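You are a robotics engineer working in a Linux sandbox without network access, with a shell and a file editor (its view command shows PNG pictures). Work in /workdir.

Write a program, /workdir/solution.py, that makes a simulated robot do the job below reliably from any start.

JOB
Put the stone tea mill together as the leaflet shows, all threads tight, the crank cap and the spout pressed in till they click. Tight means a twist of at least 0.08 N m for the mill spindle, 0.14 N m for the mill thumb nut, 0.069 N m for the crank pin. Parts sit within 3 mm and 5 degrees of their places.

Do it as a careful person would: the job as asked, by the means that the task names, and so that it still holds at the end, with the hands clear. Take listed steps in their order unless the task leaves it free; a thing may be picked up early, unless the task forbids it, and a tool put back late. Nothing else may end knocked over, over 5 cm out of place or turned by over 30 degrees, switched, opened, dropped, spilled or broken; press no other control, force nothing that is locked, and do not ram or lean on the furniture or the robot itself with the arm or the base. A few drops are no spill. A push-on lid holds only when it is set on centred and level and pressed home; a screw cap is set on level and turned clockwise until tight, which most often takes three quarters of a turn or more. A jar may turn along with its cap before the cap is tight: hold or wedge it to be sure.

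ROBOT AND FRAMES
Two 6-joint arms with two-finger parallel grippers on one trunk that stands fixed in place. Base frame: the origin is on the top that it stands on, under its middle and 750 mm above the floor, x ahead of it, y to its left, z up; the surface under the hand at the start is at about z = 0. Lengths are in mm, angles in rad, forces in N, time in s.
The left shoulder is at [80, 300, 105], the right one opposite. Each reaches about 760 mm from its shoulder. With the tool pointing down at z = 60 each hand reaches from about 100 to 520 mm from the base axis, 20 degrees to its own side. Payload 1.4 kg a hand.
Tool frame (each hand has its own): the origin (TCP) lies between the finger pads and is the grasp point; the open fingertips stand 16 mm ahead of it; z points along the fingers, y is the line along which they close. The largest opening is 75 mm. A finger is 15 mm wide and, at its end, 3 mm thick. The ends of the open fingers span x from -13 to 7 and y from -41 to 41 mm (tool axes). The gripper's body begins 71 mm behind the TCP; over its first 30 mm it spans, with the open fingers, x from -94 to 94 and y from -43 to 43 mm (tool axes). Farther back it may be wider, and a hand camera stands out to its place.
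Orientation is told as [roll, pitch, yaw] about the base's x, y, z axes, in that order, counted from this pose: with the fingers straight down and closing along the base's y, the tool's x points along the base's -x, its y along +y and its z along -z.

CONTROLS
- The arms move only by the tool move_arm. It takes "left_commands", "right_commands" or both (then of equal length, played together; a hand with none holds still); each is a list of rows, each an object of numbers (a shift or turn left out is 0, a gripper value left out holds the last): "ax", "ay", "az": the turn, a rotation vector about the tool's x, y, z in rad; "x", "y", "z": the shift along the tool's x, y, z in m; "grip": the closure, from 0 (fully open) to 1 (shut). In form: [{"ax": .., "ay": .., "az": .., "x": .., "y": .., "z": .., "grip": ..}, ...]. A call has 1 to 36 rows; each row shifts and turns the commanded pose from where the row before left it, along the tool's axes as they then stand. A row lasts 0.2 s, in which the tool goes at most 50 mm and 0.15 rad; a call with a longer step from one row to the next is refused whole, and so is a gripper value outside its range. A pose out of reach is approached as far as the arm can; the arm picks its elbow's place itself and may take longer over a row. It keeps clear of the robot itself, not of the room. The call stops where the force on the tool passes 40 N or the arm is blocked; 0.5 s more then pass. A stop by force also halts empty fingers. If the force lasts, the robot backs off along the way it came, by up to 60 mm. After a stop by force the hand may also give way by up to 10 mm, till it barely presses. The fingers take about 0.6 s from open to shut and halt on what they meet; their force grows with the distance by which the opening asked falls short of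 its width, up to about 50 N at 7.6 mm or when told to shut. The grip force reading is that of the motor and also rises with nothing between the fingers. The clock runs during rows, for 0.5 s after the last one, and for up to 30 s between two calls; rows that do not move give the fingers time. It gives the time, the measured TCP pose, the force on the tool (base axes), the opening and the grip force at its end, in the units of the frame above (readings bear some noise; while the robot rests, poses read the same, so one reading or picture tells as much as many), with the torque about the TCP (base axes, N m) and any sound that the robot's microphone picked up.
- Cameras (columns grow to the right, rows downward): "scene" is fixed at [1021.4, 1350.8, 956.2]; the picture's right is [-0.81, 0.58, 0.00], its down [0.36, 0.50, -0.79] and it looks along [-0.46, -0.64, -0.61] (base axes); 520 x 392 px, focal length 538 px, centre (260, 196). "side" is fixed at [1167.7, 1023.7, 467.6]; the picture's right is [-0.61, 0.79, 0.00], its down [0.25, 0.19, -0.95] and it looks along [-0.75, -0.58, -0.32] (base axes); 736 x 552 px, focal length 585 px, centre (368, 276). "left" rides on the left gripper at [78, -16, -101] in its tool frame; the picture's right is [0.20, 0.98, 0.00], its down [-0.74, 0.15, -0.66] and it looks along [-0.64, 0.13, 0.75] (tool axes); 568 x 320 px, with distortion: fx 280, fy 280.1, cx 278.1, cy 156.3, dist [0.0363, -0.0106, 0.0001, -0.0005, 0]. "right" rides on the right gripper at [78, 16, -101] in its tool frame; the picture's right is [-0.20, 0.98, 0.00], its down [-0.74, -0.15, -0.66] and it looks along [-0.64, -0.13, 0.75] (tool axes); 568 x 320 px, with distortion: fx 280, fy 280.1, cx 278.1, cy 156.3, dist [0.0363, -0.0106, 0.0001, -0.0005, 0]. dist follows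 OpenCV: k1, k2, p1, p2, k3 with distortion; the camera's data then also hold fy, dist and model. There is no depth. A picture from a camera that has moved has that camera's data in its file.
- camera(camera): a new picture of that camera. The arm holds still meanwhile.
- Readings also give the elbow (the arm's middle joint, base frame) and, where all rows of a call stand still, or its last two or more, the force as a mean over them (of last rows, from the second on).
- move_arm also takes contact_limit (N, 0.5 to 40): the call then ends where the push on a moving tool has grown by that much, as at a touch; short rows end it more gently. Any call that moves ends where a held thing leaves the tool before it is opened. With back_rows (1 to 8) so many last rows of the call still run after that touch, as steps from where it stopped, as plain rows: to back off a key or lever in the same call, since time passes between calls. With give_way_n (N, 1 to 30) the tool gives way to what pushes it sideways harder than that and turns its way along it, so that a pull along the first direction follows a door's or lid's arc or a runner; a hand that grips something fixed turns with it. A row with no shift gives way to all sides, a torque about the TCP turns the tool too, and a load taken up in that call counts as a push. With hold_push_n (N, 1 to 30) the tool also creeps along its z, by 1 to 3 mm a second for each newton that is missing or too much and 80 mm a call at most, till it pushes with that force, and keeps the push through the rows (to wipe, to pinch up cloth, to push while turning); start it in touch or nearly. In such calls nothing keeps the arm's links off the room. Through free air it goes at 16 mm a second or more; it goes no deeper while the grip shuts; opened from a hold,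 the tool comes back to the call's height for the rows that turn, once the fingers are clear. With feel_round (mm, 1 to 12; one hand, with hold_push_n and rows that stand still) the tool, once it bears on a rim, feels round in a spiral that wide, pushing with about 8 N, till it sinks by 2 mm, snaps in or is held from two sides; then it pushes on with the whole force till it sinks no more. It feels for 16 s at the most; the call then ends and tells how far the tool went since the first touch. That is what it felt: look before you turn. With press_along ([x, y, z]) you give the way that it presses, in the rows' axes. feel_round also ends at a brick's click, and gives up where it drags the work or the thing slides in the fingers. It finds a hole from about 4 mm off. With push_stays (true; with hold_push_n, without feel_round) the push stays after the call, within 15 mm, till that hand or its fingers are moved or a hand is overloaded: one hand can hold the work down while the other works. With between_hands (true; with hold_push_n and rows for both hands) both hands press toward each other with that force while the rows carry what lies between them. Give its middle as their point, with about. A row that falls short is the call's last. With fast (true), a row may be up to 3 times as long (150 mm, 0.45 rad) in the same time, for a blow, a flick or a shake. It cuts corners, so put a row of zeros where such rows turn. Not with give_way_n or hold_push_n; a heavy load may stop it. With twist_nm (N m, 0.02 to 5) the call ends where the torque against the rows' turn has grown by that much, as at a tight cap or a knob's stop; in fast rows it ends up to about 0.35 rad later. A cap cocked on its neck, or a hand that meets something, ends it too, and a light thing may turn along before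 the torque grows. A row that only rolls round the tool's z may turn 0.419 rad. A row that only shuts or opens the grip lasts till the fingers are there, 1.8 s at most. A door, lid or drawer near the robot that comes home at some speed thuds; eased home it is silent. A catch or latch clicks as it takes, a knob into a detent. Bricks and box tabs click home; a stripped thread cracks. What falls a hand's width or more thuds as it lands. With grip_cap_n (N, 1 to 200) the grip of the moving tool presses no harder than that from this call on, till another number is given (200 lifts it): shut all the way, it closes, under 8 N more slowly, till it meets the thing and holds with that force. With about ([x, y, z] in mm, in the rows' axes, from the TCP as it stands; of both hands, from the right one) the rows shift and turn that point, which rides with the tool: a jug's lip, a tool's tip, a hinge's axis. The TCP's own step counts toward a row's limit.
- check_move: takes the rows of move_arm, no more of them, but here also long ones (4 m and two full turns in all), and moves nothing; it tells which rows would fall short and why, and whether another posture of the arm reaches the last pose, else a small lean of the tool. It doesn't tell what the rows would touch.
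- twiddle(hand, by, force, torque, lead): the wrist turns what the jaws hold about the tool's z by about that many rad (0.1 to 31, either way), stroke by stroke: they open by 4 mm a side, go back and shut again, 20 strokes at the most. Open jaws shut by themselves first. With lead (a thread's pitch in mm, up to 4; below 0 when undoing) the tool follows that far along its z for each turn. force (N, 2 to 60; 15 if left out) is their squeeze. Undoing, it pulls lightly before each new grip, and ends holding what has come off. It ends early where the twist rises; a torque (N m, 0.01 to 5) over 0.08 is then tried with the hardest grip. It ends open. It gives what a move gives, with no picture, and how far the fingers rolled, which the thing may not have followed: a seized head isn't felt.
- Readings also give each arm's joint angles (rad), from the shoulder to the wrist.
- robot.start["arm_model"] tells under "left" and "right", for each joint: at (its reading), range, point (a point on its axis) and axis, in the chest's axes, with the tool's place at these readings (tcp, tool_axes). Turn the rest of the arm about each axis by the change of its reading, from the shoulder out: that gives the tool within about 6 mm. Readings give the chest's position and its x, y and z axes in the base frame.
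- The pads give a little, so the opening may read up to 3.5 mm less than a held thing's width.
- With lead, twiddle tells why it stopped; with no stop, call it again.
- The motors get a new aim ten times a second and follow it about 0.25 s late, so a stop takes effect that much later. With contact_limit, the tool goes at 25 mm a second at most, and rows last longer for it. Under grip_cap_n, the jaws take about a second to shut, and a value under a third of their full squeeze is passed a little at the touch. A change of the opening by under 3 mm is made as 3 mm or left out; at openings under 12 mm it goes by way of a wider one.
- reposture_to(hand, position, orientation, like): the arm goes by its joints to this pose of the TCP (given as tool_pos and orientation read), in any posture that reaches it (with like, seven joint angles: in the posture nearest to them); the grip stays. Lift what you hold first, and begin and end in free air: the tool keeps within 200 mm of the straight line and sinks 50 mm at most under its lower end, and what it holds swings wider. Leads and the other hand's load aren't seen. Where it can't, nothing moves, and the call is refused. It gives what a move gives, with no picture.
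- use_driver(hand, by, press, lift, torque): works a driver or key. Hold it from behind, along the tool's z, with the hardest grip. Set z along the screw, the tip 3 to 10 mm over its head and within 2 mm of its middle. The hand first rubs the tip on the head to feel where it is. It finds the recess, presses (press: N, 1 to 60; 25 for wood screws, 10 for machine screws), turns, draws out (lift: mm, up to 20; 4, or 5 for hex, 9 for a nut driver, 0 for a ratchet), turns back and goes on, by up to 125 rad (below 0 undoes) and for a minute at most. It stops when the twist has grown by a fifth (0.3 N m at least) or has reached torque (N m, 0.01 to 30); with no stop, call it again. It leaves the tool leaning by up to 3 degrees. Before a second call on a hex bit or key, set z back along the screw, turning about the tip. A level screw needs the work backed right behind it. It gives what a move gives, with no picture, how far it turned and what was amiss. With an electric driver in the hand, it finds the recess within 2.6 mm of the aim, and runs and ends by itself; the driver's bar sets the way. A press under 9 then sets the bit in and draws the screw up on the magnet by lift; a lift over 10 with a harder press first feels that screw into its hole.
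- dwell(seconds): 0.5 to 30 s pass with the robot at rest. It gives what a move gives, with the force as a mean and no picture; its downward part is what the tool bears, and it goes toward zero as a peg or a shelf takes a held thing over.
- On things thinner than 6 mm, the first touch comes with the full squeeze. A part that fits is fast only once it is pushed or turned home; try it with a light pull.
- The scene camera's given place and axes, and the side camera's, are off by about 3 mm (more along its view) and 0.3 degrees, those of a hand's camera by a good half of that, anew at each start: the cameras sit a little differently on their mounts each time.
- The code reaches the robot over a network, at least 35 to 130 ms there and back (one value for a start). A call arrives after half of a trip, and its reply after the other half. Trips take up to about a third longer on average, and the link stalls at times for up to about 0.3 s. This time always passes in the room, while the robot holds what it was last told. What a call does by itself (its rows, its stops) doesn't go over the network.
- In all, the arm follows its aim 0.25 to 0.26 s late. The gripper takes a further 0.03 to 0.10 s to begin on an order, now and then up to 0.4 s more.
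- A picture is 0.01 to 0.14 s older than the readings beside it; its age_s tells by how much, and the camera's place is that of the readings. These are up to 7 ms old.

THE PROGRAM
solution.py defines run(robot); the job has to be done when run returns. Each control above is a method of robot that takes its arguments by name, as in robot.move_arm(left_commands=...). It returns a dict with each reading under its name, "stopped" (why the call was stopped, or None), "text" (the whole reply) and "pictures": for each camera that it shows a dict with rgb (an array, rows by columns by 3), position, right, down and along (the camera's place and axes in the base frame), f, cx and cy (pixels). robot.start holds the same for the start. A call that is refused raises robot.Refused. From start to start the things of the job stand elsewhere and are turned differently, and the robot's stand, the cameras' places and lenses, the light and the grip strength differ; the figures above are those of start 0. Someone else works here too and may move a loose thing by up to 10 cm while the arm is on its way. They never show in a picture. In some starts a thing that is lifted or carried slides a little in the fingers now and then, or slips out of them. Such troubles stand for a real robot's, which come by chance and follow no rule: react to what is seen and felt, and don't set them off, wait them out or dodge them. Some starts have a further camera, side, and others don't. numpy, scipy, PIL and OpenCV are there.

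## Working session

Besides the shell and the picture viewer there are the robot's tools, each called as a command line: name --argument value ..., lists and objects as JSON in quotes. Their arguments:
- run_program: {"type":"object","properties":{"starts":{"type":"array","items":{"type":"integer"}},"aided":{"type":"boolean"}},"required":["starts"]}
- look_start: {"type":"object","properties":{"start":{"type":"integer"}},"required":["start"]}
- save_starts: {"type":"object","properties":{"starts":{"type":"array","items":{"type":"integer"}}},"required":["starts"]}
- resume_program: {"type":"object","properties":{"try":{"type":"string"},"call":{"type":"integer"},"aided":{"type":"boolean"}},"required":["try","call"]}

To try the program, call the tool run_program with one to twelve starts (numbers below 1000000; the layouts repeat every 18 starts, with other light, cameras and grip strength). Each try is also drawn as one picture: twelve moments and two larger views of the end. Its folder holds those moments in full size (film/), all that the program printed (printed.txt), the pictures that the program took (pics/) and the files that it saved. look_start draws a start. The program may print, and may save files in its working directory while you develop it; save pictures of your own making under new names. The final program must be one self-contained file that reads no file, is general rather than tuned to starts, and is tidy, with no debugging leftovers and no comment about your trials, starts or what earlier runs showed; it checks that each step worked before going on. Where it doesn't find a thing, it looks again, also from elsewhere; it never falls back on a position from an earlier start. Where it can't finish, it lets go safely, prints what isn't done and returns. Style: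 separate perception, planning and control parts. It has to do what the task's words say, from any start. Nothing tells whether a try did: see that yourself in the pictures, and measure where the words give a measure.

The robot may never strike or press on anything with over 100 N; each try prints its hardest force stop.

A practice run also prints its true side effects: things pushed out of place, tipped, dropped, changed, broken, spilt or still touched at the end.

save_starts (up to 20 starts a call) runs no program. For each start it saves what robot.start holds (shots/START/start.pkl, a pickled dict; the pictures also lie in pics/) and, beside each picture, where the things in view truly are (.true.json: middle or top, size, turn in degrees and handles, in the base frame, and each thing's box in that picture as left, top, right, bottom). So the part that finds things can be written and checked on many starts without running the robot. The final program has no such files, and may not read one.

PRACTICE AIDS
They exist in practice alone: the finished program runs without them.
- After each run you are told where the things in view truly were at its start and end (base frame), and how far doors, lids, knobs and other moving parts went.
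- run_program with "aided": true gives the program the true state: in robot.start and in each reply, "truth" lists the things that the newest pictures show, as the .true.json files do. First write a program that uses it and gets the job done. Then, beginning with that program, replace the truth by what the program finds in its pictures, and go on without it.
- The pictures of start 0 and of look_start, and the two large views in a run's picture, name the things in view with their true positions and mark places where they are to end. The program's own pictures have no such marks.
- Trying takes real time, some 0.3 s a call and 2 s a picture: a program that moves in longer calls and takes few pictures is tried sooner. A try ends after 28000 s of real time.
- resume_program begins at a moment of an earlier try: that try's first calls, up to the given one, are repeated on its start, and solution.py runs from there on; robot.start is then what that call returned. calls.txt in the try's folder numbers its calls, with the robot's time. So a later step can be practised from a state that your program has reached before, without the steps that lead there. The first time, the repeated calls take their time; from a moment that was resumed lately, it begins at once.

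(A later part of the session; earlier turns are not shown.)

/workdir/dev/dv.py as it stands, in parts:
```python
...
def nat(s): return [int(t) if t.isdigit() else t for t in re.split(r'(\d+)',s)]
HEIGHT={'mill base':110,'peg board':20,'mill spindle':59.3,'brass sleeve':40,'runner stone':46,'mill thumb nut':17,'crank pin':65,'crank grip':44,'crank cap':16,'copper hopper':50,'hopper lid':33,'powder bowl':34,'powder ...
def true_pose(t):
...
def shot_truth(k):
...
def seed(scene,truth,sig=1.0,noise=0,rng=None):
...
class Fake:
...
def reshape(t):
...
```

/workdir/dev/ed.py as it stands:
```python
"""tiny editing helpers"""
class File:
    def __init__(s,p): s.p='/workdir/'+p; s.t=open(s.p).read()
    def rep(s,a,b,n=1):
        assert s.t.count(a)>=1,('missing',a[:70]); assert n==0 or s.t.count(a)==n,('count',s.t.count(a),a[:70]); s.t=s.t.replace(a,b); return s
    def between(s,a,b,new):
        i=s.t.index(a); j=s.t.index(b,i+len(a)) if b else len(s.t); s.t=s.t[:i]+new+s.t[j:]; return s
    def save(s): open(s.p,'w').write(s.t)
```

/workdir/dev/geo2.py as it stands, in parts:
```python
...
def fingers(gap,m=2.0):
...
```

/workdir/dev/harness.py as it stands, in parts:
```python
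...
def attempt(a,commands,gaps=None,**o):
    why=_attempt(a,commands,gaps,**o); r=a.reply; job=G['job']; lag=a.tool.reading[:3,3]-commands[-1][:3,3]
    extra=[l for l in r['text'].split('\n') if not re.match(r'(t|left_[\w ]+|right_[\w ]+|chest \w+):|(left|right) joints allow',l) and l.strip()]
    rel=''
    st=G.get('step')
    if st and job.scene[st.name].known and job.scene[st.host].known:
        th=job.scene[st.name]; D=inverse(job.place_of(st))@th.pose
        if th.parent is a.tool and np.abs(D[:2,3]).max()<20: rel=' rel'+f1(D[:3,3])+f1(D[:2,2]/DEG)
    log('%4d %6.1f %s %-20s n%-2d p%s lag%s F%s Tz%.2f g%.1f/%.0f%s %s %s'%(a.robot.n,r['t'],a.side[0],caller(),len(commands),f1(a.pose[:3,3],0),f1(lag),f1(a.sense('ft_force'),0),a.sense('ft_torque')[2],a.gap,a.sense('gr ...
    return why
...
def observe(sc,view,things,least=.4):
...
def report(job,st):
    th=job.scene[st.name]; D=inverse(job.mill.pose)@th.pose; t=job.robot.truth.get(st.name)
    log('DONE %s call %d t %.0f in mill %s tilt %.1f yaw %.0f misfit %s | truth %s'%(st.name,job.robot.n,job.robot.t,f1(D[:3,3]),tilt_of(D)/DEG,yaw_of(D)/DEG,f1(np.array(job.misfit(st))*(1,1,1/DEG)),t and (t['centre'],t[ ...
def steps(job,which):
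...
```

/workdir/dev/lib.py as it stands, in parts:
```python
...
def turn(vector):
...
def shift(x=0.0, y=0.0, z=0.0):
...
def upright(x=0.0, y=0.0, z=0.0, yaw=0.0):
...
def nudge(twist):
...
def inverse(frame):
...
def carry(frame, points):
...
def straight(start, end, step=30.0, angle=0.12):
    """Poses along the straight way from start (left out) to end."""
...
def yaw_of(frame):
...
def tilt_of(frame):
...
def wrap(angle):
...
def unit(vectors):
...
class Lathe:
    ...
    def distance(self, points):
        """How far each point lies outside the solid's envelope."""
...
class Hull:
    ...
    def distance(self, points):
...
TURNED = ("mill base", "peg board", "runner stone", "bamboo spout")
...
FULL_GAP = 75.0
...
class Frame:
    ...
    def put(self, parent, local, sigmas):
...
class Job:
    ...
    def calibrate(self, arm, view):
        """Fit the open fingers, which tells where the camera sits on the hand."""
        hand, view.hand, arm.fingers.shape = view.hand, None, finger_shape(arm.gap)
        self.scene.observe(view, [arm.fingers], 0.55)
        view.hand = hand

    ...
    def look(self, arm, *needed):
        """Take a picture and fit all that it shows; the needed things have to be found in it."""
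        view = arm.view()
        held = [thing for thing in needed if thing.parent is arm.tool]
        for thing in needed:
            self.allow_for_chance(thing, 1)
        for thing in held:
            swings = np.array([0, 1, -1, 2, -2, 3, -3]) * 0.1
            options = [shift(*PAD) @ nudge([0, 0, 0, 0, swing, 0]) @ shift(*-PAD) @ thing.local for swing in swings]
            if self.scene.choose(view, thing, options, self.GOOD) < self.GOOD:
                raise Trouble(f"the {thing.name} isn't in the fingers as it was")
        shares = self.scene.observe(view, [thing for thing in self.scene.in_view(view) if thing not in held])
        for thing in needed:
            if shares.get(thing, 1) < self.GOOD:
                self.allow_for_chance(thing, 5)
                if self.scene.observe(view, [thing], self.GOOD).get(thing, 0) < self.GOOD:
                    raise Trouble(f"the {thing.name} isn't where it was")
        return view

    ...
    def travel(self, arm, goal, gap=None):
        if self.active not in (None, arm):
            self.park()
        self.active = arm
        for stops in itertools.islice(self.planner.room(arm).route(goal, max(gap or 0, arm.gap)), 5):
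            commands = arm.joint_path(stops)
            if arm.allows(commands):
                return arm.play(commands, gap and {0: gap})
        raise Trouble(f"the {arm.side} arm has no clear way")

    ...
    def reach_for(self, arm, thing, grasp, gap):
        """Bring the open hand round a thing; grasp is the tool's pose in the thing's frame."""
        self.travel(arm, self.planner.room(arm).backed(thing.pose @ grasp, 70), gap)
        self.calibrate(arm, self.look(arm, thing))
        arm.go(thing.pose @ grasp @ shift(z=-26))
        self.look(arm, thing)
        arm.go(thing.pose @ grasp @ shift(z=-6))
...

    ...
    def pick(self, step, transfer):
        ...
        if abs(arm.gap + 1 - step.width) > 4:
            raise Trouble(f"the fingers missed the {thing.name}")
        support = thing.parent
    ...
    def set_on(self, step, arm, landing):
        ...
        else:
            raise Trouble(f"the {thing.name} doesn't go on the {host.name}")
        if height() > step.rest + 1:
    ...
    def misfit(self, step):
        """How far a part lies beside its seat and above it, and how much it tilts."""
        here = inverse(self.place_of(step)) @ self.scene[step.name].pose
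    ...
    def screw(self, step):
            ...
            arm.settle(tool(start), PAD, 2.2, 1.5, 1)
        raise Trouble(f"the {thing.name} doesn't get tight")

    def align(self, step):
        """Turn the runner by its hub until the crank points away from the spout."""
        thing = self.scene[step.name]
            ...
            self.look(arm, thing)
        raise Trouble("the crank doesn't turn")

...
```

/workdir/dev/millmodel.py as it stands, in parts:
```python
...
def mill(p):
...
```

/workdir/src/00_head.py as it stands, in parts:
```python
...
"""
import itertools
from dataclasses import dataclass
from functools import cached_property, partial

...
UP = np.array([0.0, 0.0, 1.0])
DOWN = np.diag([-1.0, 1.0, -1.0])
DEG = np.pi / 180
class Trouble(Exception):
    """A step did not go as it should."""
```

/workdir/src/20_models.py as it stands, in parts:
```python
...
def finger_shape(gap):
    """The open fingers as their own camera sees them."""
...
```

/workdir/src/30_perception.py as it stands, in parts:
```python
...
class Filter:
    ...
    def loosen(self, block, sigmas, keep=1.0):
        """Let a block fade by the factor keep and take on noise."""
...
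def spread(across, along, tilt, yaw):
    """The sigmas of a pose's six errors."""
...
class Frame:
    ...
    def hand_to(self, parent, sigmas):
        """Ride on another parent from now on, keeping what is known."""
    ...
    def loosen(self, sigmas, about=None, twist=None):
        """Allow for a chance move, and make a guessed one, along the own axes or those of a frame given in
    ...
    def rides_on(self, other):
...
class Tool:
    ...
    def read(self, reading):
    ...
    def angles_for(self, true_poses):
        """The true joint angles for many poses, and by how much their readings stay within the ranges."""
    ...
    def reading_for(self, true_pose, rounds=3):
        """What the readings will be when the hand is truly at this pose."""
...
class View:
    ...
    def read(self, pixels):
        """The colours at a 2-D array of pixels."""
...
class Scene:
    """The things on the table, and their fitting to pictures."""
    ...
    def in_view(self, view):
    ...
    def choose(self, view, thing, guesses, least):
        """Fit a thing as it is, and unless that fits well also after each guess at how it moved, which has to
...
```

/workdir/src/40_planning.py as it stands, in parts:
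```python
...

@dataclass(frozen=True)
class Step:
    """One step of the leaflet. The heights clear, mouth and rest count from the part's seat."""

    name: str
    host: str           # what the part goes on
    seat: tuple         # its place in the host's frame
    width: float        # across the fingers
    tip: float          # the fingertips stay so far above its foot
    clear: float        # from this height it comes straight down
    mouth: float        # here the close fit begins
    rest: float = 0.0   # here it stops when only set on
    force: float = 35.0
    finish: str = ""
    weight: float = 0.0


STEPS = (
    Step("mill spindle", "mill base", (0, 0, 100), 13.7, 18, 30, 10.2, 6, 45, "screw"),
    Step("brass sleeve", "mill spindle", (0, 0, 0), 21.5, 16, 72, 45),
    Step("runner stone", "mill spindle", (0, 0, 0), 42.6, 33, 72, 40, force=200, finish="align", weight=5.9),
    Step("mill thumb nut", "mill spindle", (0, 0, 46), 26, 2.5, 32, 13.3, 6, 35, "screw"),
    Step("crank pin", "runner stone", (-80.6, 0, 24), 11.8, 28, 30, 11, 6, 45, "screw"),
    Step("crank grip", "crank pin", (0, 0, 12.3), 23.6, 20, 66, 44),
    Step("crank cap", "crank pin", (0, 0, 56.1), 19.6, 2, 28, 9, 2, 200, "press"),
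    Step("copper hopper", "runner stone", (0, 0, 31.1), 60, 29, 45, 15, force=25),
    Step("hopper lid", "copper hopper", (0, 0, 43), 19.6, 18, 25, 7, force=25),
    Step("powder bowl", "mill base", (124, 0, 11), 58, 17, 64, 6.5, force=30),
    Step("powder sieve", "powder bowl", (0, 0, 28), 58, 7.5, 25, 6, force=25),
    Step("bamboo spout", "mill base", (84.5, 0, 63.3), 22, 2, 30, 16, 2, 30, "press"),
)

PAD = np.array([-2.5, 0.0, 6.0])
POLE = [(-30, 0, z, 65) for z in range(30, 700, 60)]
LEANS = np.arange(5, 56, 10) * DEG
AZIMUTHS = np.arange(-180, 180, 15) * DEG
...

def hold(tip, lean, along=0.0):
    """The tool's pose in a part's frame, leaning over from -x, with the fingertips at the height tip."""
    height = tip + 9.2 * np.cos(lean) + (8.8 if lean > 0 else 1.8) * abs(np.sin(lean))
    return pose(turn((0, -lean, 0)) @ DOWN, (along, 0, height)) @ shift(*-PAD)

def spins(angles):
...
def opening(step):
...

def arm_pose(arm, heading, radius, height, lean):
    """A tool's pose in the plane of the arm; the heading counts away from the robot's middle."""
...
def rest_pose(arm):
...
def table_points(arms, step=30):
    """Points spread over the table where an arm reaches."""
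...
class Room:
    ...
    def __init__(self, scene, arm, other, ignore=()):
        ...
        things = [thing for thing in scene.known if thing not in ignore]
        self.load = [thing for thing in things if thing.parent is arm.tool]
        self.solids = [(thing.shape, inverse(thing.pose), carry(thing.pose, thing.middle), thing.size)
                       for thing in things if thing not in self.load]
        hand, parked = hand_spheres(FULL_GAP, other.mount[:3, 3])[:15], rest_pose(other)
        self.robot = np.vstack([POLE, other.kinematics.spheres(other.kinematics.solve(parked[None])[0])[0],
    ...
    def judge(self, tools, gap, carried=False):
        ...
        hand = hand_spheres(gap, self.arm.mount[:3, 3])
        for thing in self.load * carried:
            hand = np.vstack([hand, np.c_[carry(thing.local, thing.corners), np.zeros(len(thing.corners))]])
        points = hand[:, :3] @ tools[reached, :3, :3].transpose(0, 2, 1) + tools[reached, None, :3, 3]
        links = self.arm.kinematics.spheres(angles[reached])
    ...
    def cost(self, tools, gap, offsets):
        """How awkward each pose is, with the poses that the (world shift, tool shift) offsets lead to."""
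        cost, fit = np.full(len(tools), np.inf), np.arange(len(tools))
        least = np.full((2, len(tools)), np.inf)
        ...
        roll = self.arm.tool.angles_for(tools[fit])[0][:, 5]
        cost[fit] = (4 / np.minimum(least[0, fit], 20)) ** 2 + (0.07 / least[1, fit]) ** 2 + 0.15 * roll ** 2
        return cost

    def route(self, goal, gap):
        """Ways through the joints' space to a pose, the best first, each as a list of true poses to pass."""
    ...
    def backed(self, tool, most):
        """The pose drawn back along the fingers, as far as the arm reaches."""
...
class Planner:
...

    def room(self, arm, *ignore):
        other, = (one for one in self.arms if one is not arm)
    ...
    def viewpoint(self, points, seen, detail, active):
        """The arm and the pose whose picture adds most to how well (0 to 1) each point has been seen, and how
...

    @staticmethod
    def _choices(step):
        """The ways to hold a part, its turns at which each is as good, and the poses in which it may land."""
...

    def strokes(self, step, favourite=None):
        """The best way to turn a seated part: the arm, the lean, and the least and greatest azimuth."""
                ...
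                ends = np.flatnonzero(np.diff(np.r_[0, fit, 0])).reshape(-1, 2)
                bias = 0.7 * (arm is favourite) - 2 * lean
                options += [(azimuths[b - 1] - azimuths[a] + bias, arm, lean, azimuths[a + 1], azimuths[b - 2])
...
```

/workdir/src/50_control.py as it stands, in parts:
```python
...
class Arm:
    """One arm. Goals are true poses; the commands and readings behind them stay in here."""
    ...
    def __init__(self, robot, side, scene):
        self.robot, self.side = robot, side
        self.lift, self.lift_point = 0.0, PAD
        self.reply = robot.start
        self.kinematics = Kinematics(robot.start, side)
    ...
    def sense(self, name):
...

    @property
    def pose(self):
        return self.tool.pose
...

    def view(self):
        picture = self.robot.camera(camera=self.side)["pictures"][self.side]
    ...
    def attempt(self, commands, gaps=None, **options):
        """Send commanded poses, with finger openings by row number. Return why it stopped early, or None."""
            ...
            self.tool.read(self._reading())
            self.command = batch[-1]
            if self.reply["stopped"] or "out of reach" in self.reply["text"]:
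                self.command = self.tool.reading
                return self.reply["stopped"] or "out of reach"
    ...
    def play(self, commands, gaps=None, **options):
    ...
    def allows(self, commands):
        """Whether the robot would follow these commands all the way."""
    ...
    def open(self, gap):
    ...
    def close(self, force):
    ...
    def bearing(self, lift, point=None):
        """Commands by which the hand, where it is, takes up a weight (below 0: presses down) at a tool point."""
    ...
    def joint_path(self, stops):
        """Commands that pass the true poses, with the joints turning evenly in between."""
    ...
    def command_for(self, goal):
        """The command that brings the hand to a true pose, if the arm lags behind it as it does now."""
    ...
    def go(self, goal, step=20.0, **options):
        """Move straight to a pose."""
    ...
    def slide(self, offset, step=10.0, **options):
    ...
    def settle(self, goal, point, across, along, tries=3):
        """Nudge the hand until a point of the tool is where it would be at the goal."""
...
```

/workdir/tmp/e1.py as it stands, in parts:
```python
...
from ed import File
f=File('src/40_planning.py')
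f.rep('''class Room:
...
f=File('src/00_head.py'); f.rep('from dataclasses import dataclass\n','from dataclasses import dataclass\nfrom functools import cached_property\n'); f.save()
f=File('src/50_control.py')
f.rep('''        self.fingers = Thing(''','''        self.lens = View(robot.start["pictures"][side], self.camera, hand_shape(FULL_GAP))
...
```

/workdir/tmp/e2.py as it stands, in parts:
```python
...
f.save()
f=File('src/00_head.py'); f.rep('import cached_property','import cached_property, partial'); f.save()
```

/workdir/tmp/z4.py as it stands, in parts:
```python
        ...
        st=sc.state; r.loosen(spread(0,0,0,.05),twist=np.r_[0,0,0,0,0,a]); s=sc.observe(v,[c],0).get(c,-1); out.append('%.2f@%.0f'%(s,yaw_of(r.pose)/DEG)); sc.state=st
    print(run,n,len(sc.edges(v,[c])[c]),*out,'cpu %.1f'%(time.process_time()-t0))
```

```bash
cd /workdir; cat > tmp/e3.py <<'P'
import sys; sys.path.insert(0,'dev')
from ed import File
f=File('src/40_planning.py')
f.rep('''Step("crank pin", "runner stone", (-80.6, 0, 24), 11.8, 28, 30, 11, 6, 45, "screw")''','''Step("crank pin", "crank", (-80.6, 0, 24), 11.8, 28, 30, 11, 6, 38, "screw")''')
f.rep('''(0, 0, 56.1), 19.6, 2, 28, 9, 2, 200, "press")''','''(0, 0, 56.1), 19.6, 2, 28, 9, 2, 30, "press")''')
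f.rep('''(124, 0, 11), 58, 17, 64, 6.5, force=30)''','''(124, 0, 12), 58, 17, 64, 5.5, force=30)''')
f.rep('''(0, 0, 28), 58, 7.5, 25, 6, force=25)''','''(0, 0, 27.5), 58, 7.5, 25, 6, force=25)''')
f.rep('''(84.5, 0, 63.3), 22, 2, 30, 16, 2, 30, "press")''','''(82.5, 0, 63.3), 22, 1.5, 26, 16, 2, 30, "press")''')
f.rep('''        self.load = [thing for thing in things if thing.parent is arm.tool]
        self.solids = [(thing.shape, inverse(thing.pose), carry(thing.pose, thing.middle), thing.size)
                       for thing in things if thing not in self.load]
''','''        self.load = [carry(inverse(arm.pose) @ thing.pose, thing.corners) for thing in things
                     if thing.rides_on(arm.tool)]
        self.solids = [(thing.shape, inverse(thing.pose), carry(thing.pose, thing.middle), thing.size)
                       for thing in things if not thing.rides_on(arm.tool)]
''')
f.rep('''        for thing in self.load * carried:
            hand = np.vstack([hand, np.c_[carry(thing.local, thing.corners), np.zeros(len(thing.corners))]])
''','''        hand = np.vstack([hand] + [np.c_[corners, np.zeros(len(corners))] for corners in self.load * carried])
''')
f.rep('''        """How awkward each pose is, with the poses that the (world shift, tool shift) offsets lead to."""
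        cost, fit''','''        """How awkward each pose is, together with those that lie by the offsets above it and behind it."""
        shape, tools = tools.shape[:-2], tools.reshape(-1, 4, 4)
        cost, fit''')
f.rep('''0.15 * roll ** 2
        return cost
''','''0.15 * roll ** 2
        return cost.reshape(shape)
''')
f.between('''@dataclass
class Transfer''','''    def room(self''','''@dataclass
class Transfer:
    """One carry of a part: the arm, the tool's pose in the part's frame, and where the part is put down on
    the way (None: it goes straight to its seat)."""

    cost: float
    arm: "Arm"
    grasp: np.ndarray
    stop: np.ndarray = None


class Planner:
    TAKE = ((0, 0), (0, 25), (0, 50), (30, 0))

    def __init__(self, scene, arms):
        self.scene, self.arms = scene, arms

''')
f.between('''    @staticmethod
    def _choices(step):''','''    def strokes(''','''    def seat(self, step):
        place = self.scene[step.host].pose @ shift(*step.seat)
        return upright(*place[:3, 3], yaw_of(self.scene["mill base"].pose))

    def _favour(self, arm):
        """The arm on the far side from the mill is less welcome."""
        return 0.5 * (arm.kinematics.base[1] * self.scene["mill base"].pose[1, 3] < 0)

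    @staticmethod
    def _holds(step):
        """The tool's poses in a part's frame, their demerits, and the turns at which each is as good."""
        if step.name != "bamboo spout":
            return np.array([hold(step.tip, lean) for lean in LEANS]), (LEANS - 20 * DEG) ** 2, spins(AZIMUTHS)
        ways = list(itertools.product((17, 22, 27), (0, np.pi), np.arange(-35, 36, 5) * DEG))
        return (np.array([upright(along, yaw=yaw) @ hold(step.tip, lean) for along, yaw, lean in ways]),
                np.array([0.04 * (along - 17) + lean ** 2 for along, _, lean in ways]), spins([0]))

    @staticmethod
    def _landings(step):
        """A part's poses over its seat in which it may be let go, and their demerits. The spout may be
        tipped sideways, as it rights itself in its notch."""
        if step.name != "bamboo spout":
            return spins(AZIMUTHS), 0 * AZIMUTHS
        tips = np.arange(-35, 36, 5) * DEG
        return (np.array([shift(z=11 * abs(np.sin(tip)) + 9 * np.cos(tip)) @ nudge([0, 0, 0, tip, 0, 0]) @ shift(z=-9)
                          for tip in tips]), 12 * tips ** 2)

    def _landing_costs(self, room, step, holds):
        landings, demerits = self._landings(step)
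        offsets = ((0, 0), (step.clear / 3, 0), (step.clear, 0), (0, 25))
        return demerits + room.cost(self.seat(step) @ landings @ holds[:, None], release(step), offsets)

    def landing(self, step, arm):
        """The best pose over its seat for the part as the arm holds it; None if there is none."""
        thing = self.scene[step.name]
        costs = self._landing_costs(self.room(arm), step, inverse(thing.local)[None])[0]
        costs += 0.15 * np.abs(AZIMUTHS) if step.finish == "align" else 0
        return self._landings(step)[0][costs.argmin()] if np.isfinite(costs.min()) else None

    def transfer(self, step):
        """The best way to take a part to its seat or, failing that, to a spot from where there is one."""
        thing = self.scene[step.name]
        holds, demerits, turns = self._holds(step)
        rooms = [self.room(arm, thing) for arm in self.arms]
        takes = np.array([room.cost(thing.pose @ turns @ holds[:, None], opening(step), self.TAKE) for room in rooms])
        sets = np.array([self._landing_costs(room, step, holds) + self._favour(room.arm) for room in rooms])
        takes, sets = takes + demerits[:, None], sets + demerits[:, None]
        total = takes[..., None] + sets[:, :, None]
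        if step.finish == "align":
            total += 0.15 * np.abs(wrap(AZIMUTHS[:, None] - AZIMUTHS))
        a, h, t, _ = np.unravel_index(total.argmin(), total.shape)
        options = [Transfer(total.min(), self.arms[a], turns[t] @ holds[h])]
        if total.min() > sets.min() + 2.5:
            options += itertools.islice(self._relays(step, rooms, takes, sets.min(2)), 6)
        best = min(options, key=lambda option: option.cost)
        if not np.isfinite(best.cost):
            raise Trouble(f"no arm can bring the {step.name} to its place")
        return best

    def free_spots(self, thing):
        """Places on the table with room for a thing, those nearest to the mill first."""
        spots = table_points(self.arms, 45) * (1, 1, 0)
        radius = np.min([np.linalg.norm(spots[:, :2] - arm.kinematics.base, axis=1) for arm in self.arms], 0)
        spots = spots[(radius > 190) & (radius < 400) & (spots[:, 0] > 140) & (spots[:, 0] < 430)]
        for other in self.scene.known:
            if other is not thing and not other.rides_on(thing):
                local = carry(inverse(other.pose), spots + 10 * UP)
                spots = spots[np.min([solid.distance(local) for solid in other.shape], 0) > thing.size + 25]
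        return spots[np.argsort(np.linalg.norm(spots - self.scene["mill base"].pose[:3, 3], axis=1))]

    def _relays(self, step, rooms, takes, sets):
        """Carries that leave a part on the table, placed so that a second one reaches its seat."""
        holds, _, turns = self._holds(step)
        firsts = takes.min(2)
        useful = np.isfinite(firsts) & (firsts <= np.sort(firsts, None)[:16].max())
        useful |= np.isfinite(sets) & (sets <= np.sort(sets, None)[:6].max())
        for spot in self.free_spots(self.scene[step.name]) if np.isfinite(firsts.min() + sets.min()) else ():
            stops = shift(*spot) @ spins(AZIMUTHS)
            costs = np.full((*useful.shape, len(stops)), np.inf)
            for room, cost, some in zip(rooms, costs, useful):
                cost[some] = room.cost(stops @ holds[some][:, None], opening(step), self.TAKE)
            second = (costs + sets[..., None]).min((0, 1))
            total = firsts[..., None] + costs + (second if len(turns) == 1 else second.min())
            a, h, s = np.unravel_index(total.argmin(), total.shape)
            if np.isfinite(total.min()):
                spin = turns[takes[a, h].argmin()]
                yield Transfer(total.min() + 1, self.arms[a], spin @ holds[h], stops[s] @ inverse(spin))

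    def put_aside(self, step, arm):
        """A pose on the table to which the arm can bring the part that it holds."""
        thing, room = self.scene[step.name], self.room(arm)
        stops = np.array([shift(*spot) for spot in self.free_spots(thing)])[:, None] @ spins(AZIMUTHS)
        costs = room.cost(stops @ inverse(thing.local), opening(step), self.TAKE)
        if not np.isfinite(costs.min()):
            raise Trouble(f"there is no room to put the {thing.name} down")
        return stops[np.unravel_index(costs.argmin(), costs.shape)]

    def poke(self, step):
        """The arm and the pose in which its shut fingertips stand on top of a part that is to be pressed in.
        On the spout they lie across both walls."""
        thing, options = self.scene[step.name], []
        point, azimuths = (0, 0, 16), AZIMUTHS
        if step.name == "bamboo spout":
            point, azimuths = (-3, 0, 12), np.array([-110, -100, -90, -80, -70, 70, 80, 90, 100, 110]) * DEG
        ways = list(itertools.product(azimuths, np.arange(5, 41, 5) * DEG, np.arange(-30, 31, 10) * DEG))
        tools = self.seat(step) @ shift(*point) @ np.array(
            [upright(yaw=azimuth) @ nudge([0, 0, 0, side, 0, 0]) @ pose(turn((0, -lean, 0)) @ DOWN) @ shift(*-TIP)
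             for azimuth, lean, side in ways])
        demerits = np.array([3 * (lean - 20 * DEG) ** 2 + 3 * side ** 2 for _, lean, side in ways])
        for arm in self.arms:
            costs = demerits + self.room(arm, thing).cost(tools, 0, ((4, 0), (20, 0), (20, 25)))
            options.append((costs.min() + self._favour(arm), arm, tools[costs.argmin()]))
        cost, arm, tool = min(options, key=lambda option: option[0])
        if not np.isfinite(cost):
            raise Trouble(f"no arm can press on the {thing.name}")
        return arm, tool

''')
f.rep('def strokes(self, step, favourite=None):','def strokes(self, step):')
f.rep('bias = 0.7 * (arm is favourite) - 2 * lean','bias = -1.4 * self._favour(arm) - 2 * lean')
f.rep('''PAD = np.array([-2.5, 0.0, 6.0])
''','''PAD, TIP = np.array([-2.5, 0.0, 6.0]), np.array([1.0, 0.0, 15.2])
''')
f.rep('''def hold(tip, lean, along=0.0):''','''def hold(tip, lean):''')
f.rep('''(along, 0, height)) @ shift(*-PAD)''','''(0, 0, height)) @ shift(*-PAD)''')
f.rep('''def arm_pose(''','''def release(step):
    return min(step.width + 14, FULL_GAP)


def arm_pose(''')
f.save()

f=File('src/50_control.py')
f.rep('''        self.lift, self.lift_point = 0.0, PAD
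''','''        self.lift, self.lift_point, self.clicks = 0.0, PAD, 0
''')
f.between('''    @property
    def clicked(self):''','''    def view(self):''','')
f.rep('''            self.command = batch[-1]
''','''            self.command = batch[-1]
            self.clicks += bool(re.search(r"heard:.*(click|snap)", self.reply["text"]))
''')
f.save()
f=File('src/00_head.py'); f.rep('import itertools\n','import itertools\nimport re\n'); f.save()
P
python3 tmp/e3.py
cat > src/60_job.py <<'P'
# ======================================================================================================
# The job
# ======================================================================================================

class Job:
    GOOD = 0.5
    SLIDE = np.array([2.0, 0.15, 2.5, 0.004, 0.04, 0.004])

    def __init__(self, robot):
        self.robot, self.scene = robot, Scene()
        self.arms = [Arm(robot, side, self.scene) for side in ("left", "right")]
        self.planner = Planner(self.scene, self.arms)
        self.mill, self.runner, self.crank = (self.scene[name] for name in ("mill base", "runner stone", "crank"))
        self.active = None

    # ---- looking -------------------------------------------------------------------------------------

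    def calibrate(self, arm, view):
        """Fit the open fingers, which tells where the camera sits on the hand."""
        hand, view.hand, arm.fingers.shape = view.hand, None, finger_shape(arm.gap)
        self.scene.observe(view, [arm.fingers], 0.55)
        view.hand = hand

    def guesses(self, thing):
        """Allow for a slight chance move of a thing, and list the larger ones that it may have made."""
        if isinstance(thing.parent, Tool):
            thing.loosen(0.08 * self.SLIDE, shift(*PAD))
            return [partial(thing.loosen, self.SLIDE, shift(*PAD), np.r_[0, 0, 0, 0, swing, 0])
                    for swing in (0, 0.1, -0.1, 0.2, -0.2, 0.3, -0.3)]
        if thing is self.crank:
            self.runner.loosen(spread(0, 0, 0, 0.02))
            return [partial(self.runner.loosen, spread(0, 0, 0, 0.05), None, np.r_[0, 0, 0, 0, 0, swing])
                    for swing in (0.1, -0.1, 0.22, -0.22, 0.34, -0.34)]
        thing.loosen(spread(0.5, 0.03, 0, 0.005 * (thing.name in TURNED)))
        return [partial(thing.loosen, spread(3.5, 0.1, 0, 0.03 * (thing.name in TURNED)))]

    def look(self, arm, *needed):
        """Take a picture and fit all that it shows; the needed things have to be found in it."""
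        view = arm.view()
        guesses = {thing: self.guesses(thing) for thing in needed}
        self.scene.observe(view, [thing for thing in self.scene.in_view(view)
                                  if thing not in needed and not thing.rides_on(arm.tool)], self.GOOD)
        for thing in needed:
            held = thing.parent is arm.tool
            if self.scene.choose(view, thing, guesses[thing], 0.45) < (0.25 if held else 0.45):
                raise Trouble(f"the {thing.name} isn't where it was")
        return view

    def inspect(self, thing, *needed):
        """Look at a thing from a place that shows it well."""
        arm, tool, _ = self.planner.viewpoint(carry(thing.pose, thing.corners), 0, 1.5, self.active)
        self.travel(arm, tool, FULL_GAP)
        return self.look(arm, thing, *needed)

    # ---- moving about --------------------------------------------------------------------------------

    def travel(self, arm, goal, gap=None):
        if self.active not in (None, arm):
            self.park()
        self.active = arm
        for stops in itertools.islice(self.planner.room(arm).route(goal, max(gap or 0, arm.gap)), 5):
            commands = arm.joint_path(stops)
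            if arm.allows(commands):
                return arm.play(commands, {} if gap is None else {0: gap})
        raise Trouble(f"the {arm.side} arm has no clear way")

    def park(self):
        if self.active:
            self.travel(self.active, rest_pose(self.active))
        self.active = None

    def reach_for(self, arm, thing, grasp, gap):
        """Bring the open hand round a thing; grasp is the tool's pose in the thing's frame."""
        self.travel(arm, self.planner.room(arm).backed(thing.pose @ grasp, 70), gap)
        self.calibrate(arm, self.look(arm, thing))
        arm.go(thing.pose @ grasp @ shift(z=-26))
        self.look(arm, thing)
        arm.go(thing.pose @ grasp @ shift(z=-6))
        arm.go(thing.pose @ grasp)
        arm.settle(thing.pose @ grasp, PAD, 1.3, 1.3, 2)

    def let_go(self, arm, gap):
        if arm.lift:
            arm.play(arm.bearing(0.0))
        arm.tool.load = 0.0
        arm.open(gap)
        arm.go(self.planner.room(arm).backed(arm.pose, 50), 15)

    # ---- carrying ------------------------------------------------------------------------------------

    def pick(self, step, arm, grasp):
        thing = self.scene[step.name]
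        self.reach_for(arm, thing, grasp, opening(step))
        arm.close(step.force)
        if abs(arm.gap + 1 - step.width) > 4:
            raise Trouble(f"the fingers missed the {thing.name}")
        support, turned = thing.parent, thing.name in TURNED
        thing.hand_to(arm.tool, spread(0.4, 0.3, 0.01, 0))
        thing.loosen(np.array([0, 1.5, 0, 0.01, 0, 0.01]), shift(*PAD))
        thing.loosen(spread(0, 0, 0, 0.02 * turned))
        if support:
            support.loosen(spread(1.5, 0, 0, 0.02))
        arm.tool.load = step.weight / 6
        start, taut = arm.pose, arm.bearing(step.weight, carry(thing.local, (0, 0, thing.middle[2])))
        arm.play(taut + straight(taut[-1], shift(z=16) @ taut[-1], 4))
        arm.go(shift(z=30) @ start)
        self.look(arm, thing)

    def put_down(self, step, arm, stop):
        """Leave the held part on the table."""
        thing = self.scene[step.name]
        self.travel(arm, shift(z=30) @ stop @ inverse(thing.local))
        self.look(arm, thing)
        arm.go(shift(z=8) @ stop @ inverse(thing.local))
        arm.slide((-3 - thing.pose[2, 3]) * UP, 4)
        thing.put(None, upright(*thing.pose[:2, 3], 0, yaw_of(thing.pose)),
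                  spread(2.5, 0.3, 0.002, 0.03 * (thing.name in TURNED)))
        self.let_go(arm, release(step))

    def set_on(self, step, arm, landing):
        """Lower the held part onto its seat. Where it stops at the mouth, probe to either side."""
        thing, host = self.scene[step.name], self.scene[step.host]

        def goal(height, aside=0.0):
            tool = shift(z=height) @ self.planner.seat(step) @ landing @ inverse(thing.local)
            return shift(*aside * unit(tool[:3, 0] * (1, 1, 0))) @ tool

        def line_up(tool, tolerance):
            arm.go(tool)
            arm.settle(tool, thing.local[:3, 3], tolerance, 2.5)

        def height():
            return (thing.pose - self.planner.seat(step) @ landing)[2, 3]

        self.travel(arm, goal(step.clear))
        self.look(arm, thing, self.mill, *[host] * (host is self.crank))
        if step.clear > step.mouth + 20:
            line_up(goal(step.clear - 4), 2.0)
        for aside in (0, 0, 1.5, -1.5, 3, -3):
            line_up(goal(step.mouth + 6), 1.5)
            self.look(arm, thing, *[host] * (host is self.crank))
            line_up(goal(step.mouth + 3, aside), 0.7)
            arm.slide((step.mouth - 8 - height()) * UP, 3)
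            if height() < step.mouth - 2.2:
                break
        else:
            raise Trouble(f"the {thing.name} doesn't go on the {host.name}")
        arm.slide((step.rest - 4 - height()) * UP, 6)
        thing.hand_to(host, spread(0.7, 1.5, 0.015, 0.01 * (thing.name in TURNED)))
        self.let_go(arm, release(step))

    def misfit(self, step):
        """How far a part lies beside its seat and above it, and how much it tilts."""
        here = inverse(self.planner.seat(step)) @ self.scene[step.name].pose
        return np.hypot(*here[:2, 3]), here[2, 3], tilt_of(here)

    def bring(self, step):
        """Take a part to its seat, by way of the table where no single grasp serves."""
        thing = self.scene[step.name]
        for _ in range(3):
            transfer = self.planner.transfer(step)
            arm = transfer.arm
            self.pick(step, arm, transfer.grasp)
            landing = self.planner.landing(step, arm) if transfer.stop is None else None
            if landing is not None:
                self.set_on(step, arm, landing)
                if tilt_of(landing) > 0.05:
                    thing.put(thing.parent, shift(*step.seat), np.array([1.5, 1.5, 1.5, 0.05, 0.02, 0.04]))
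                return self.look(arm, thing)
            self.put_down(step, arm, self.planner.put_aside(step, arm) if transfer.stop is None else transfer.stop)
        raise Trouble(f"the {thing.name} doesn't get to its place")

    # ---- turning and pressing ------------------------------------------------------------------------

    @staticmethod
    def arc(arm, place, grasp, start, end, angle=0.14):
        """Commands that swing the hand round the upright axis through a place."""
        lag = (arm.command - arm.tool.reading)[2, 3]
        azimuths = np.linspace(start, end, 2 + int(abs(end - start) / angle))[1:]
        return [shift(z=lag) @ arm.tool.reading_for(upright(*place, azimuth) @ grasp) for azimuth in azimuths]

    def screw(self, step):
        thing = self.scene[step.name]
        arm, lean, low, high = self.planner.strokes(step)
        gap, grasp = step.width + 18, hold(step.tip, lean)

        def tool(azimuth):
            return upright(*thing.pose[:3, 3], azimuth) @ grasp

        def azimuth():
            return low + wrap(yaw_of(arm.pose @ inverse(grasp)) - low + 0.5) - 0.5

        self.reach_for(arm, thing, inverse(thing.pose) @ tool((low + high) / 2), gap)
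        start, firm = (low + high) / 2, 0
        for count in range(45):
            end = max(low, start - 0.45) if firm else low
            arm.close(step.force)
            why = arm.attempt([arm.command] + self.arc(arm, thing.pose[:3, 3], grasp, start, end),
                              **({} if firm else dict(twist_nm=0.12)))
            twist, turned = arm.sense("ft_torque")[2], start - azimuth()
            firm = firm + 1 if why or twist > 0.13 else 0
            if not firm:
                thing.nominal = shift(z=-0.9 * turned / (2 * np.pi)) @ thing.nominal
            if count % 4 == 0 or firm:
                thing.loosen(spread(0.3, 0.5, 0.005, 0))
                self.look(arm, *[self.crank] * (thing.parent is self.crank))
            if firm >= 3:
                return self.let_go(arm, release(step))
            arm.open(gap)
            start = min(high, azimuth() + 0.45) if firm else high
            arm.play(straight(arm.command, arm.command_for(tool(azimuth())))
                     + self.arc(arm, thing.pose[:3, 3], grasp, azimuth(), start, 0.25), fast=True)
            arm.settle(tool(start), PAD, 2.2, 1.5, 1)
        raise Trouble(f"the {thing.name} doesn't get tight")

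    def crank_miss(self):
        return wrap(yaw_of(self.mill.pose) - yaw_of(self.runner.pose))

    def align(self, step):
        """Turn the runner by its hub until the crank points away from the spout."""
        for _ in range(6):
            self.inspect(self.crank)
            miss = self.crank_miss()
            if abs(miss) < 2.5 * DEG:
                return
            arm, lean, low, high = self.planner.strokes(step)
            swing, middle, grasp = np.clip(miss, low - high, high - low), (low + high) / 2, hold(step.tip, lean)
            start, place = np.clip(middle, low - min(swing, 0), high - max(swing, 0)), self.runner.pose[:3, 3]
            self.reach_for(arm, self.runner, inverse(self.runner.pose) @ upright(*place, middle) @ grasp, opening(step))
            arm.play([arm.command] + self.arc(arm, place, grasp, middle, start))
            arm.close(45)
            arm.play(self.arc(arm, place, grasp, start, start + swing))
            arm.open(opening(step))
            arm.play(self.arc(arm, place, grasp, start + swing, middle))
            self.runner.loosen(spread(0.3, 0.2, 0.003, 0.05), twist=np.r_[0, 0, 0, 0, 0, 0.93 * swing])
            self.let_go(arm, opening(step))
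        raise Trouble("the crank doesn't turn")

    def press(self, step):
        """Push a part home with the shut fingertips, harder and harder until it clicks."""
        thing = self.scene[step.name]
        arm, tool = self.planner.poke(step)
        tool = inverse(self.planner.seat(step)) @ tool
        self.travel(arm, self.planner.room(arm).backed(shift(z=20) @ self.planner.seat(step) @ tool, 25), 0.0)
        self.look(arm, thing)
        arm.go(shift(z=14) @ self.planner.seat(step) @ tool)
        arm.settle(shift(z=14) @ self.planner.seat(step) @ tool, TIP, 1.0, 3)
        arm.go(self.planner.seat(step) @ tool, 5)
        clicks = arm.clicks
        for force in range(4, 37, 4):
            if arm.attempt(arm.bearing(-force, TIP)) or arm.clicks > clicks:
                break
        arm.play(arm.bearing(0.0))
        arm.slide(20 * UP)
        arm.go(self.planner.room(arm).backed(arm.pose, 30))
        if arm.clicks == clicks:
            raise Trouble(f"the {thing.name} doesn't click")

    # ---- the steps -----------------------------------------------------------------------------------

    def fit(self, step):
        self.bring(step)
        if step.finish:
            getattr(self, step.finish)(step)

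    def rise(self):
        for arm in self.arms:
            arm.play(straight(arm.command, rest_pose(arm)))
P
./build.sh; sed -i 's/job.place_of(st)/job.planner.seat(st)/' dev/harness.py
cat > tmp/p1.py <<'P'
import sys; sys.path.insert(0,'dev')
from dv import *
def lean_roll(arm,T):
    q,m=arm.tool.angles_for(T[None]); return '%2.0f/%4.0f'%(np.degrees(np.arccos(-T[2,2])),np.degrees(q[0,5]))
only=[int(x) for x in sys.argv[1].split(',')] if sys.argv[1]!='all' else range(12)
for k in map(int,sys.argv[2:]):
    r=Fake(k); job=Job(r); sc=job.scene; P=job.planner; seed(sc,shot_truth(k))
    for a in job.arms: a.tool.read(rest_pose(a))
    for i,st in enumerate(STEPS):
        th=sc[st.name]; host=sc[st.host]; line='%2d %-15s'%(k,st.name); t0=time.process_time()
        if i in only:
          try:
            for leg in range(3):
                t=P.transfer(st); a=t.arm; line+=' %s cost %.1f pick %s'%(a.side[0],t.cost,lean_roll(a,th.pose@t.grasp))
                if st.name=='bamboo spout': line+=' x%.0f lean%.0f'%(carry(t.grasp,PAD)[0],np.degrees(np.arcsin(-t.grasp[2,0])))
                if t.stop is None: break
                line+=' -> stop %s yaw %.0f;'%(t.stop[:2,3].round(),yaw_of(t.stop)/DEG); th.put(None,t.stop,np.zeros(6))
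            th.put(a.tool,inverse(t.grasp),np.zeros(6)); L=P.landing(st,a)
            line+=' set %s tilt %.0f'%(lean_roll(a,P.seat(st)@L@t.grasp),tilt_of(L)/DEG)
            if st.finish=='align': line+=' yaw %.0f'%(yaw_of(L)/DEG)
          except Trouble as e: line+=' '+str(e)
        th.put(host,inverse(host.pose)@P.seat(st),np.zeros(6))
        if i not in only: continue
        try:
            if st.finish in('screw','align'):
                a,l,a0,a1=P.strokes(st); line+='  | turn %s lean %.0f span %.0f'%(a.side[0],l/DEG,(a1-a0)/DEG)
            if st.finish=='press':
                a,T=P.poke(st); line+='  | poke %s %s side %.0f'%(a.side[0],lean_roll(a,T),np.degrees(np.arcsin(T[2,1])))
        except Trouble as e: line+=str(e)
        print(line,' cpu %.1f'%(time.process_time()-t0),flush=True)
P
python3 tmp/p1.py 11 $(seq 0 17)
```

```text
 0 bamboo spout    l cost 3.4 pick 15/  72 x22 lean-15 set 21/  23 tilt 15  | poke l 27/ -64 side -10  cpu 0.7
 1 bamboo spout    r cost 3.9 pick  5/  -9 x17 lean5 -> stop [160.  -5.] yaw -105; r cost 1.4 pick 20/  -4 x17 lean20 set 20/ -55 tilt 0  | poke r 27/  18 side 10  cpu 4.0
 2 bamboo spout    r cost 1.5 pick 20/  27 x17 lean20 set 20/ -65 tilt 0  | poke r 27/   9 side 10  cpu 1.6
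 3 bamboo spout    l cost 5.4 pick 10/  41 x17 lean10 -> stop [160. 130.] yaw -60; l cost 2.9 pick 15/  -0 x22 lean-15 set 21/  23 tilt 15  | poke l 31/ -76 side -10  cpu 2.5
 4 bamboo spout    l cost 7.3 pick 10/  74 x17 lean10 -> stop [250. 220.] yaw -30; l cost 4.6 pick 10/  -5 x22 lean-10 set 27/  16 tilt 25  | poke l 36/ -74 side -10  cpu 2.1
 5 bamboo spout    l cost 6.9 pick 15/  43 x17 lean15 -> stop [250. 220.] yaw -30; l cost 4.5 pick 10/  -5 x22 lean-10 set 27/  22 tilt 25  | poke l 31/ -66 side -10  cpu 1.6
 6 bamboo spout    no arm can bring the bamboo spout to its place  | poke l 36/ -68 side -10  cpu 0.4
 7 bamboo spout    r cost 1.9 pick 20/   1 x17 lean-20 set 21/  40 tilt 5  | poke r 27/ -54 side 10  cpu 0.7
 8 bamboo spout    r cost 2.9 pick 25/  48 x22 lean-25 set 25/  88 tilt 0  | poke r 27/   6 side 10  cpu 1.2
 9 bamboo spout    l cost 7.4 pick 20/  83 x17 lean20 -> stop [295. 220.] yaw -15; l cost 4.5 pick 10/   3 x22 lean-10 set 27/  22 tilt 25  | poke l 36/ -67 side -10  cpu 2.2
10 bamboo spout    r cost 1.9 pick 25/  49 x17 lean-25 set 25/  88 tilt 0  | poke r 27/   3 side 10  cpu 1.1
11 bamboo spout    r cost 2.0 pick 20/  24 x17 lean-20 set 21/  39 tilt 5  | poke r 27/ -56 side 10  cpu 0.6
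12 bamboo spout    l cost 4.4 pick 15/ -42 x17 lean15 -> stop [205. 175.] yaw -75; r cost 1.7 pick 20/ -33 x17 lean20 set 20/ -85 tilt 0  | poke r 27/ -10 side 10  cpu 3.2
13 bamboo spout    r cost 4.7 pick 25/ -15 x17 lean-25 -> stop [ 250. -365.] yaw 135; r cost 1.5 pick 20/  30 x17 lean20 set 20/ -68 tilt 0  | poke r 27/   6 side 10  cpu 2.5
14 bamboo spout    l cost 6.5 pick 10/  78 x22 lean-10 set 27/  20 tilt 25  | poke l 27/ -66 side -10  cpu 1.8
15 bamboo spout    r cost 1.9 pick 20/ -91 x17 lean20 set 20/ -63 tilt 0  | poke r 27/  11 side 10  cpu 1.6
16 bamboo spout    r cost 1.4 pick 20/   5 x17 lean20 set 20/ -65 tilt 0  | poke r 27/   9 side 10  cpu 1.5
17 bamboo spout    r cost 1.5 pick 20/ -51 x17 lean20 set 20/ -62 tilt 0  | poke r 27/  12 side 10  cpu 1.5
```

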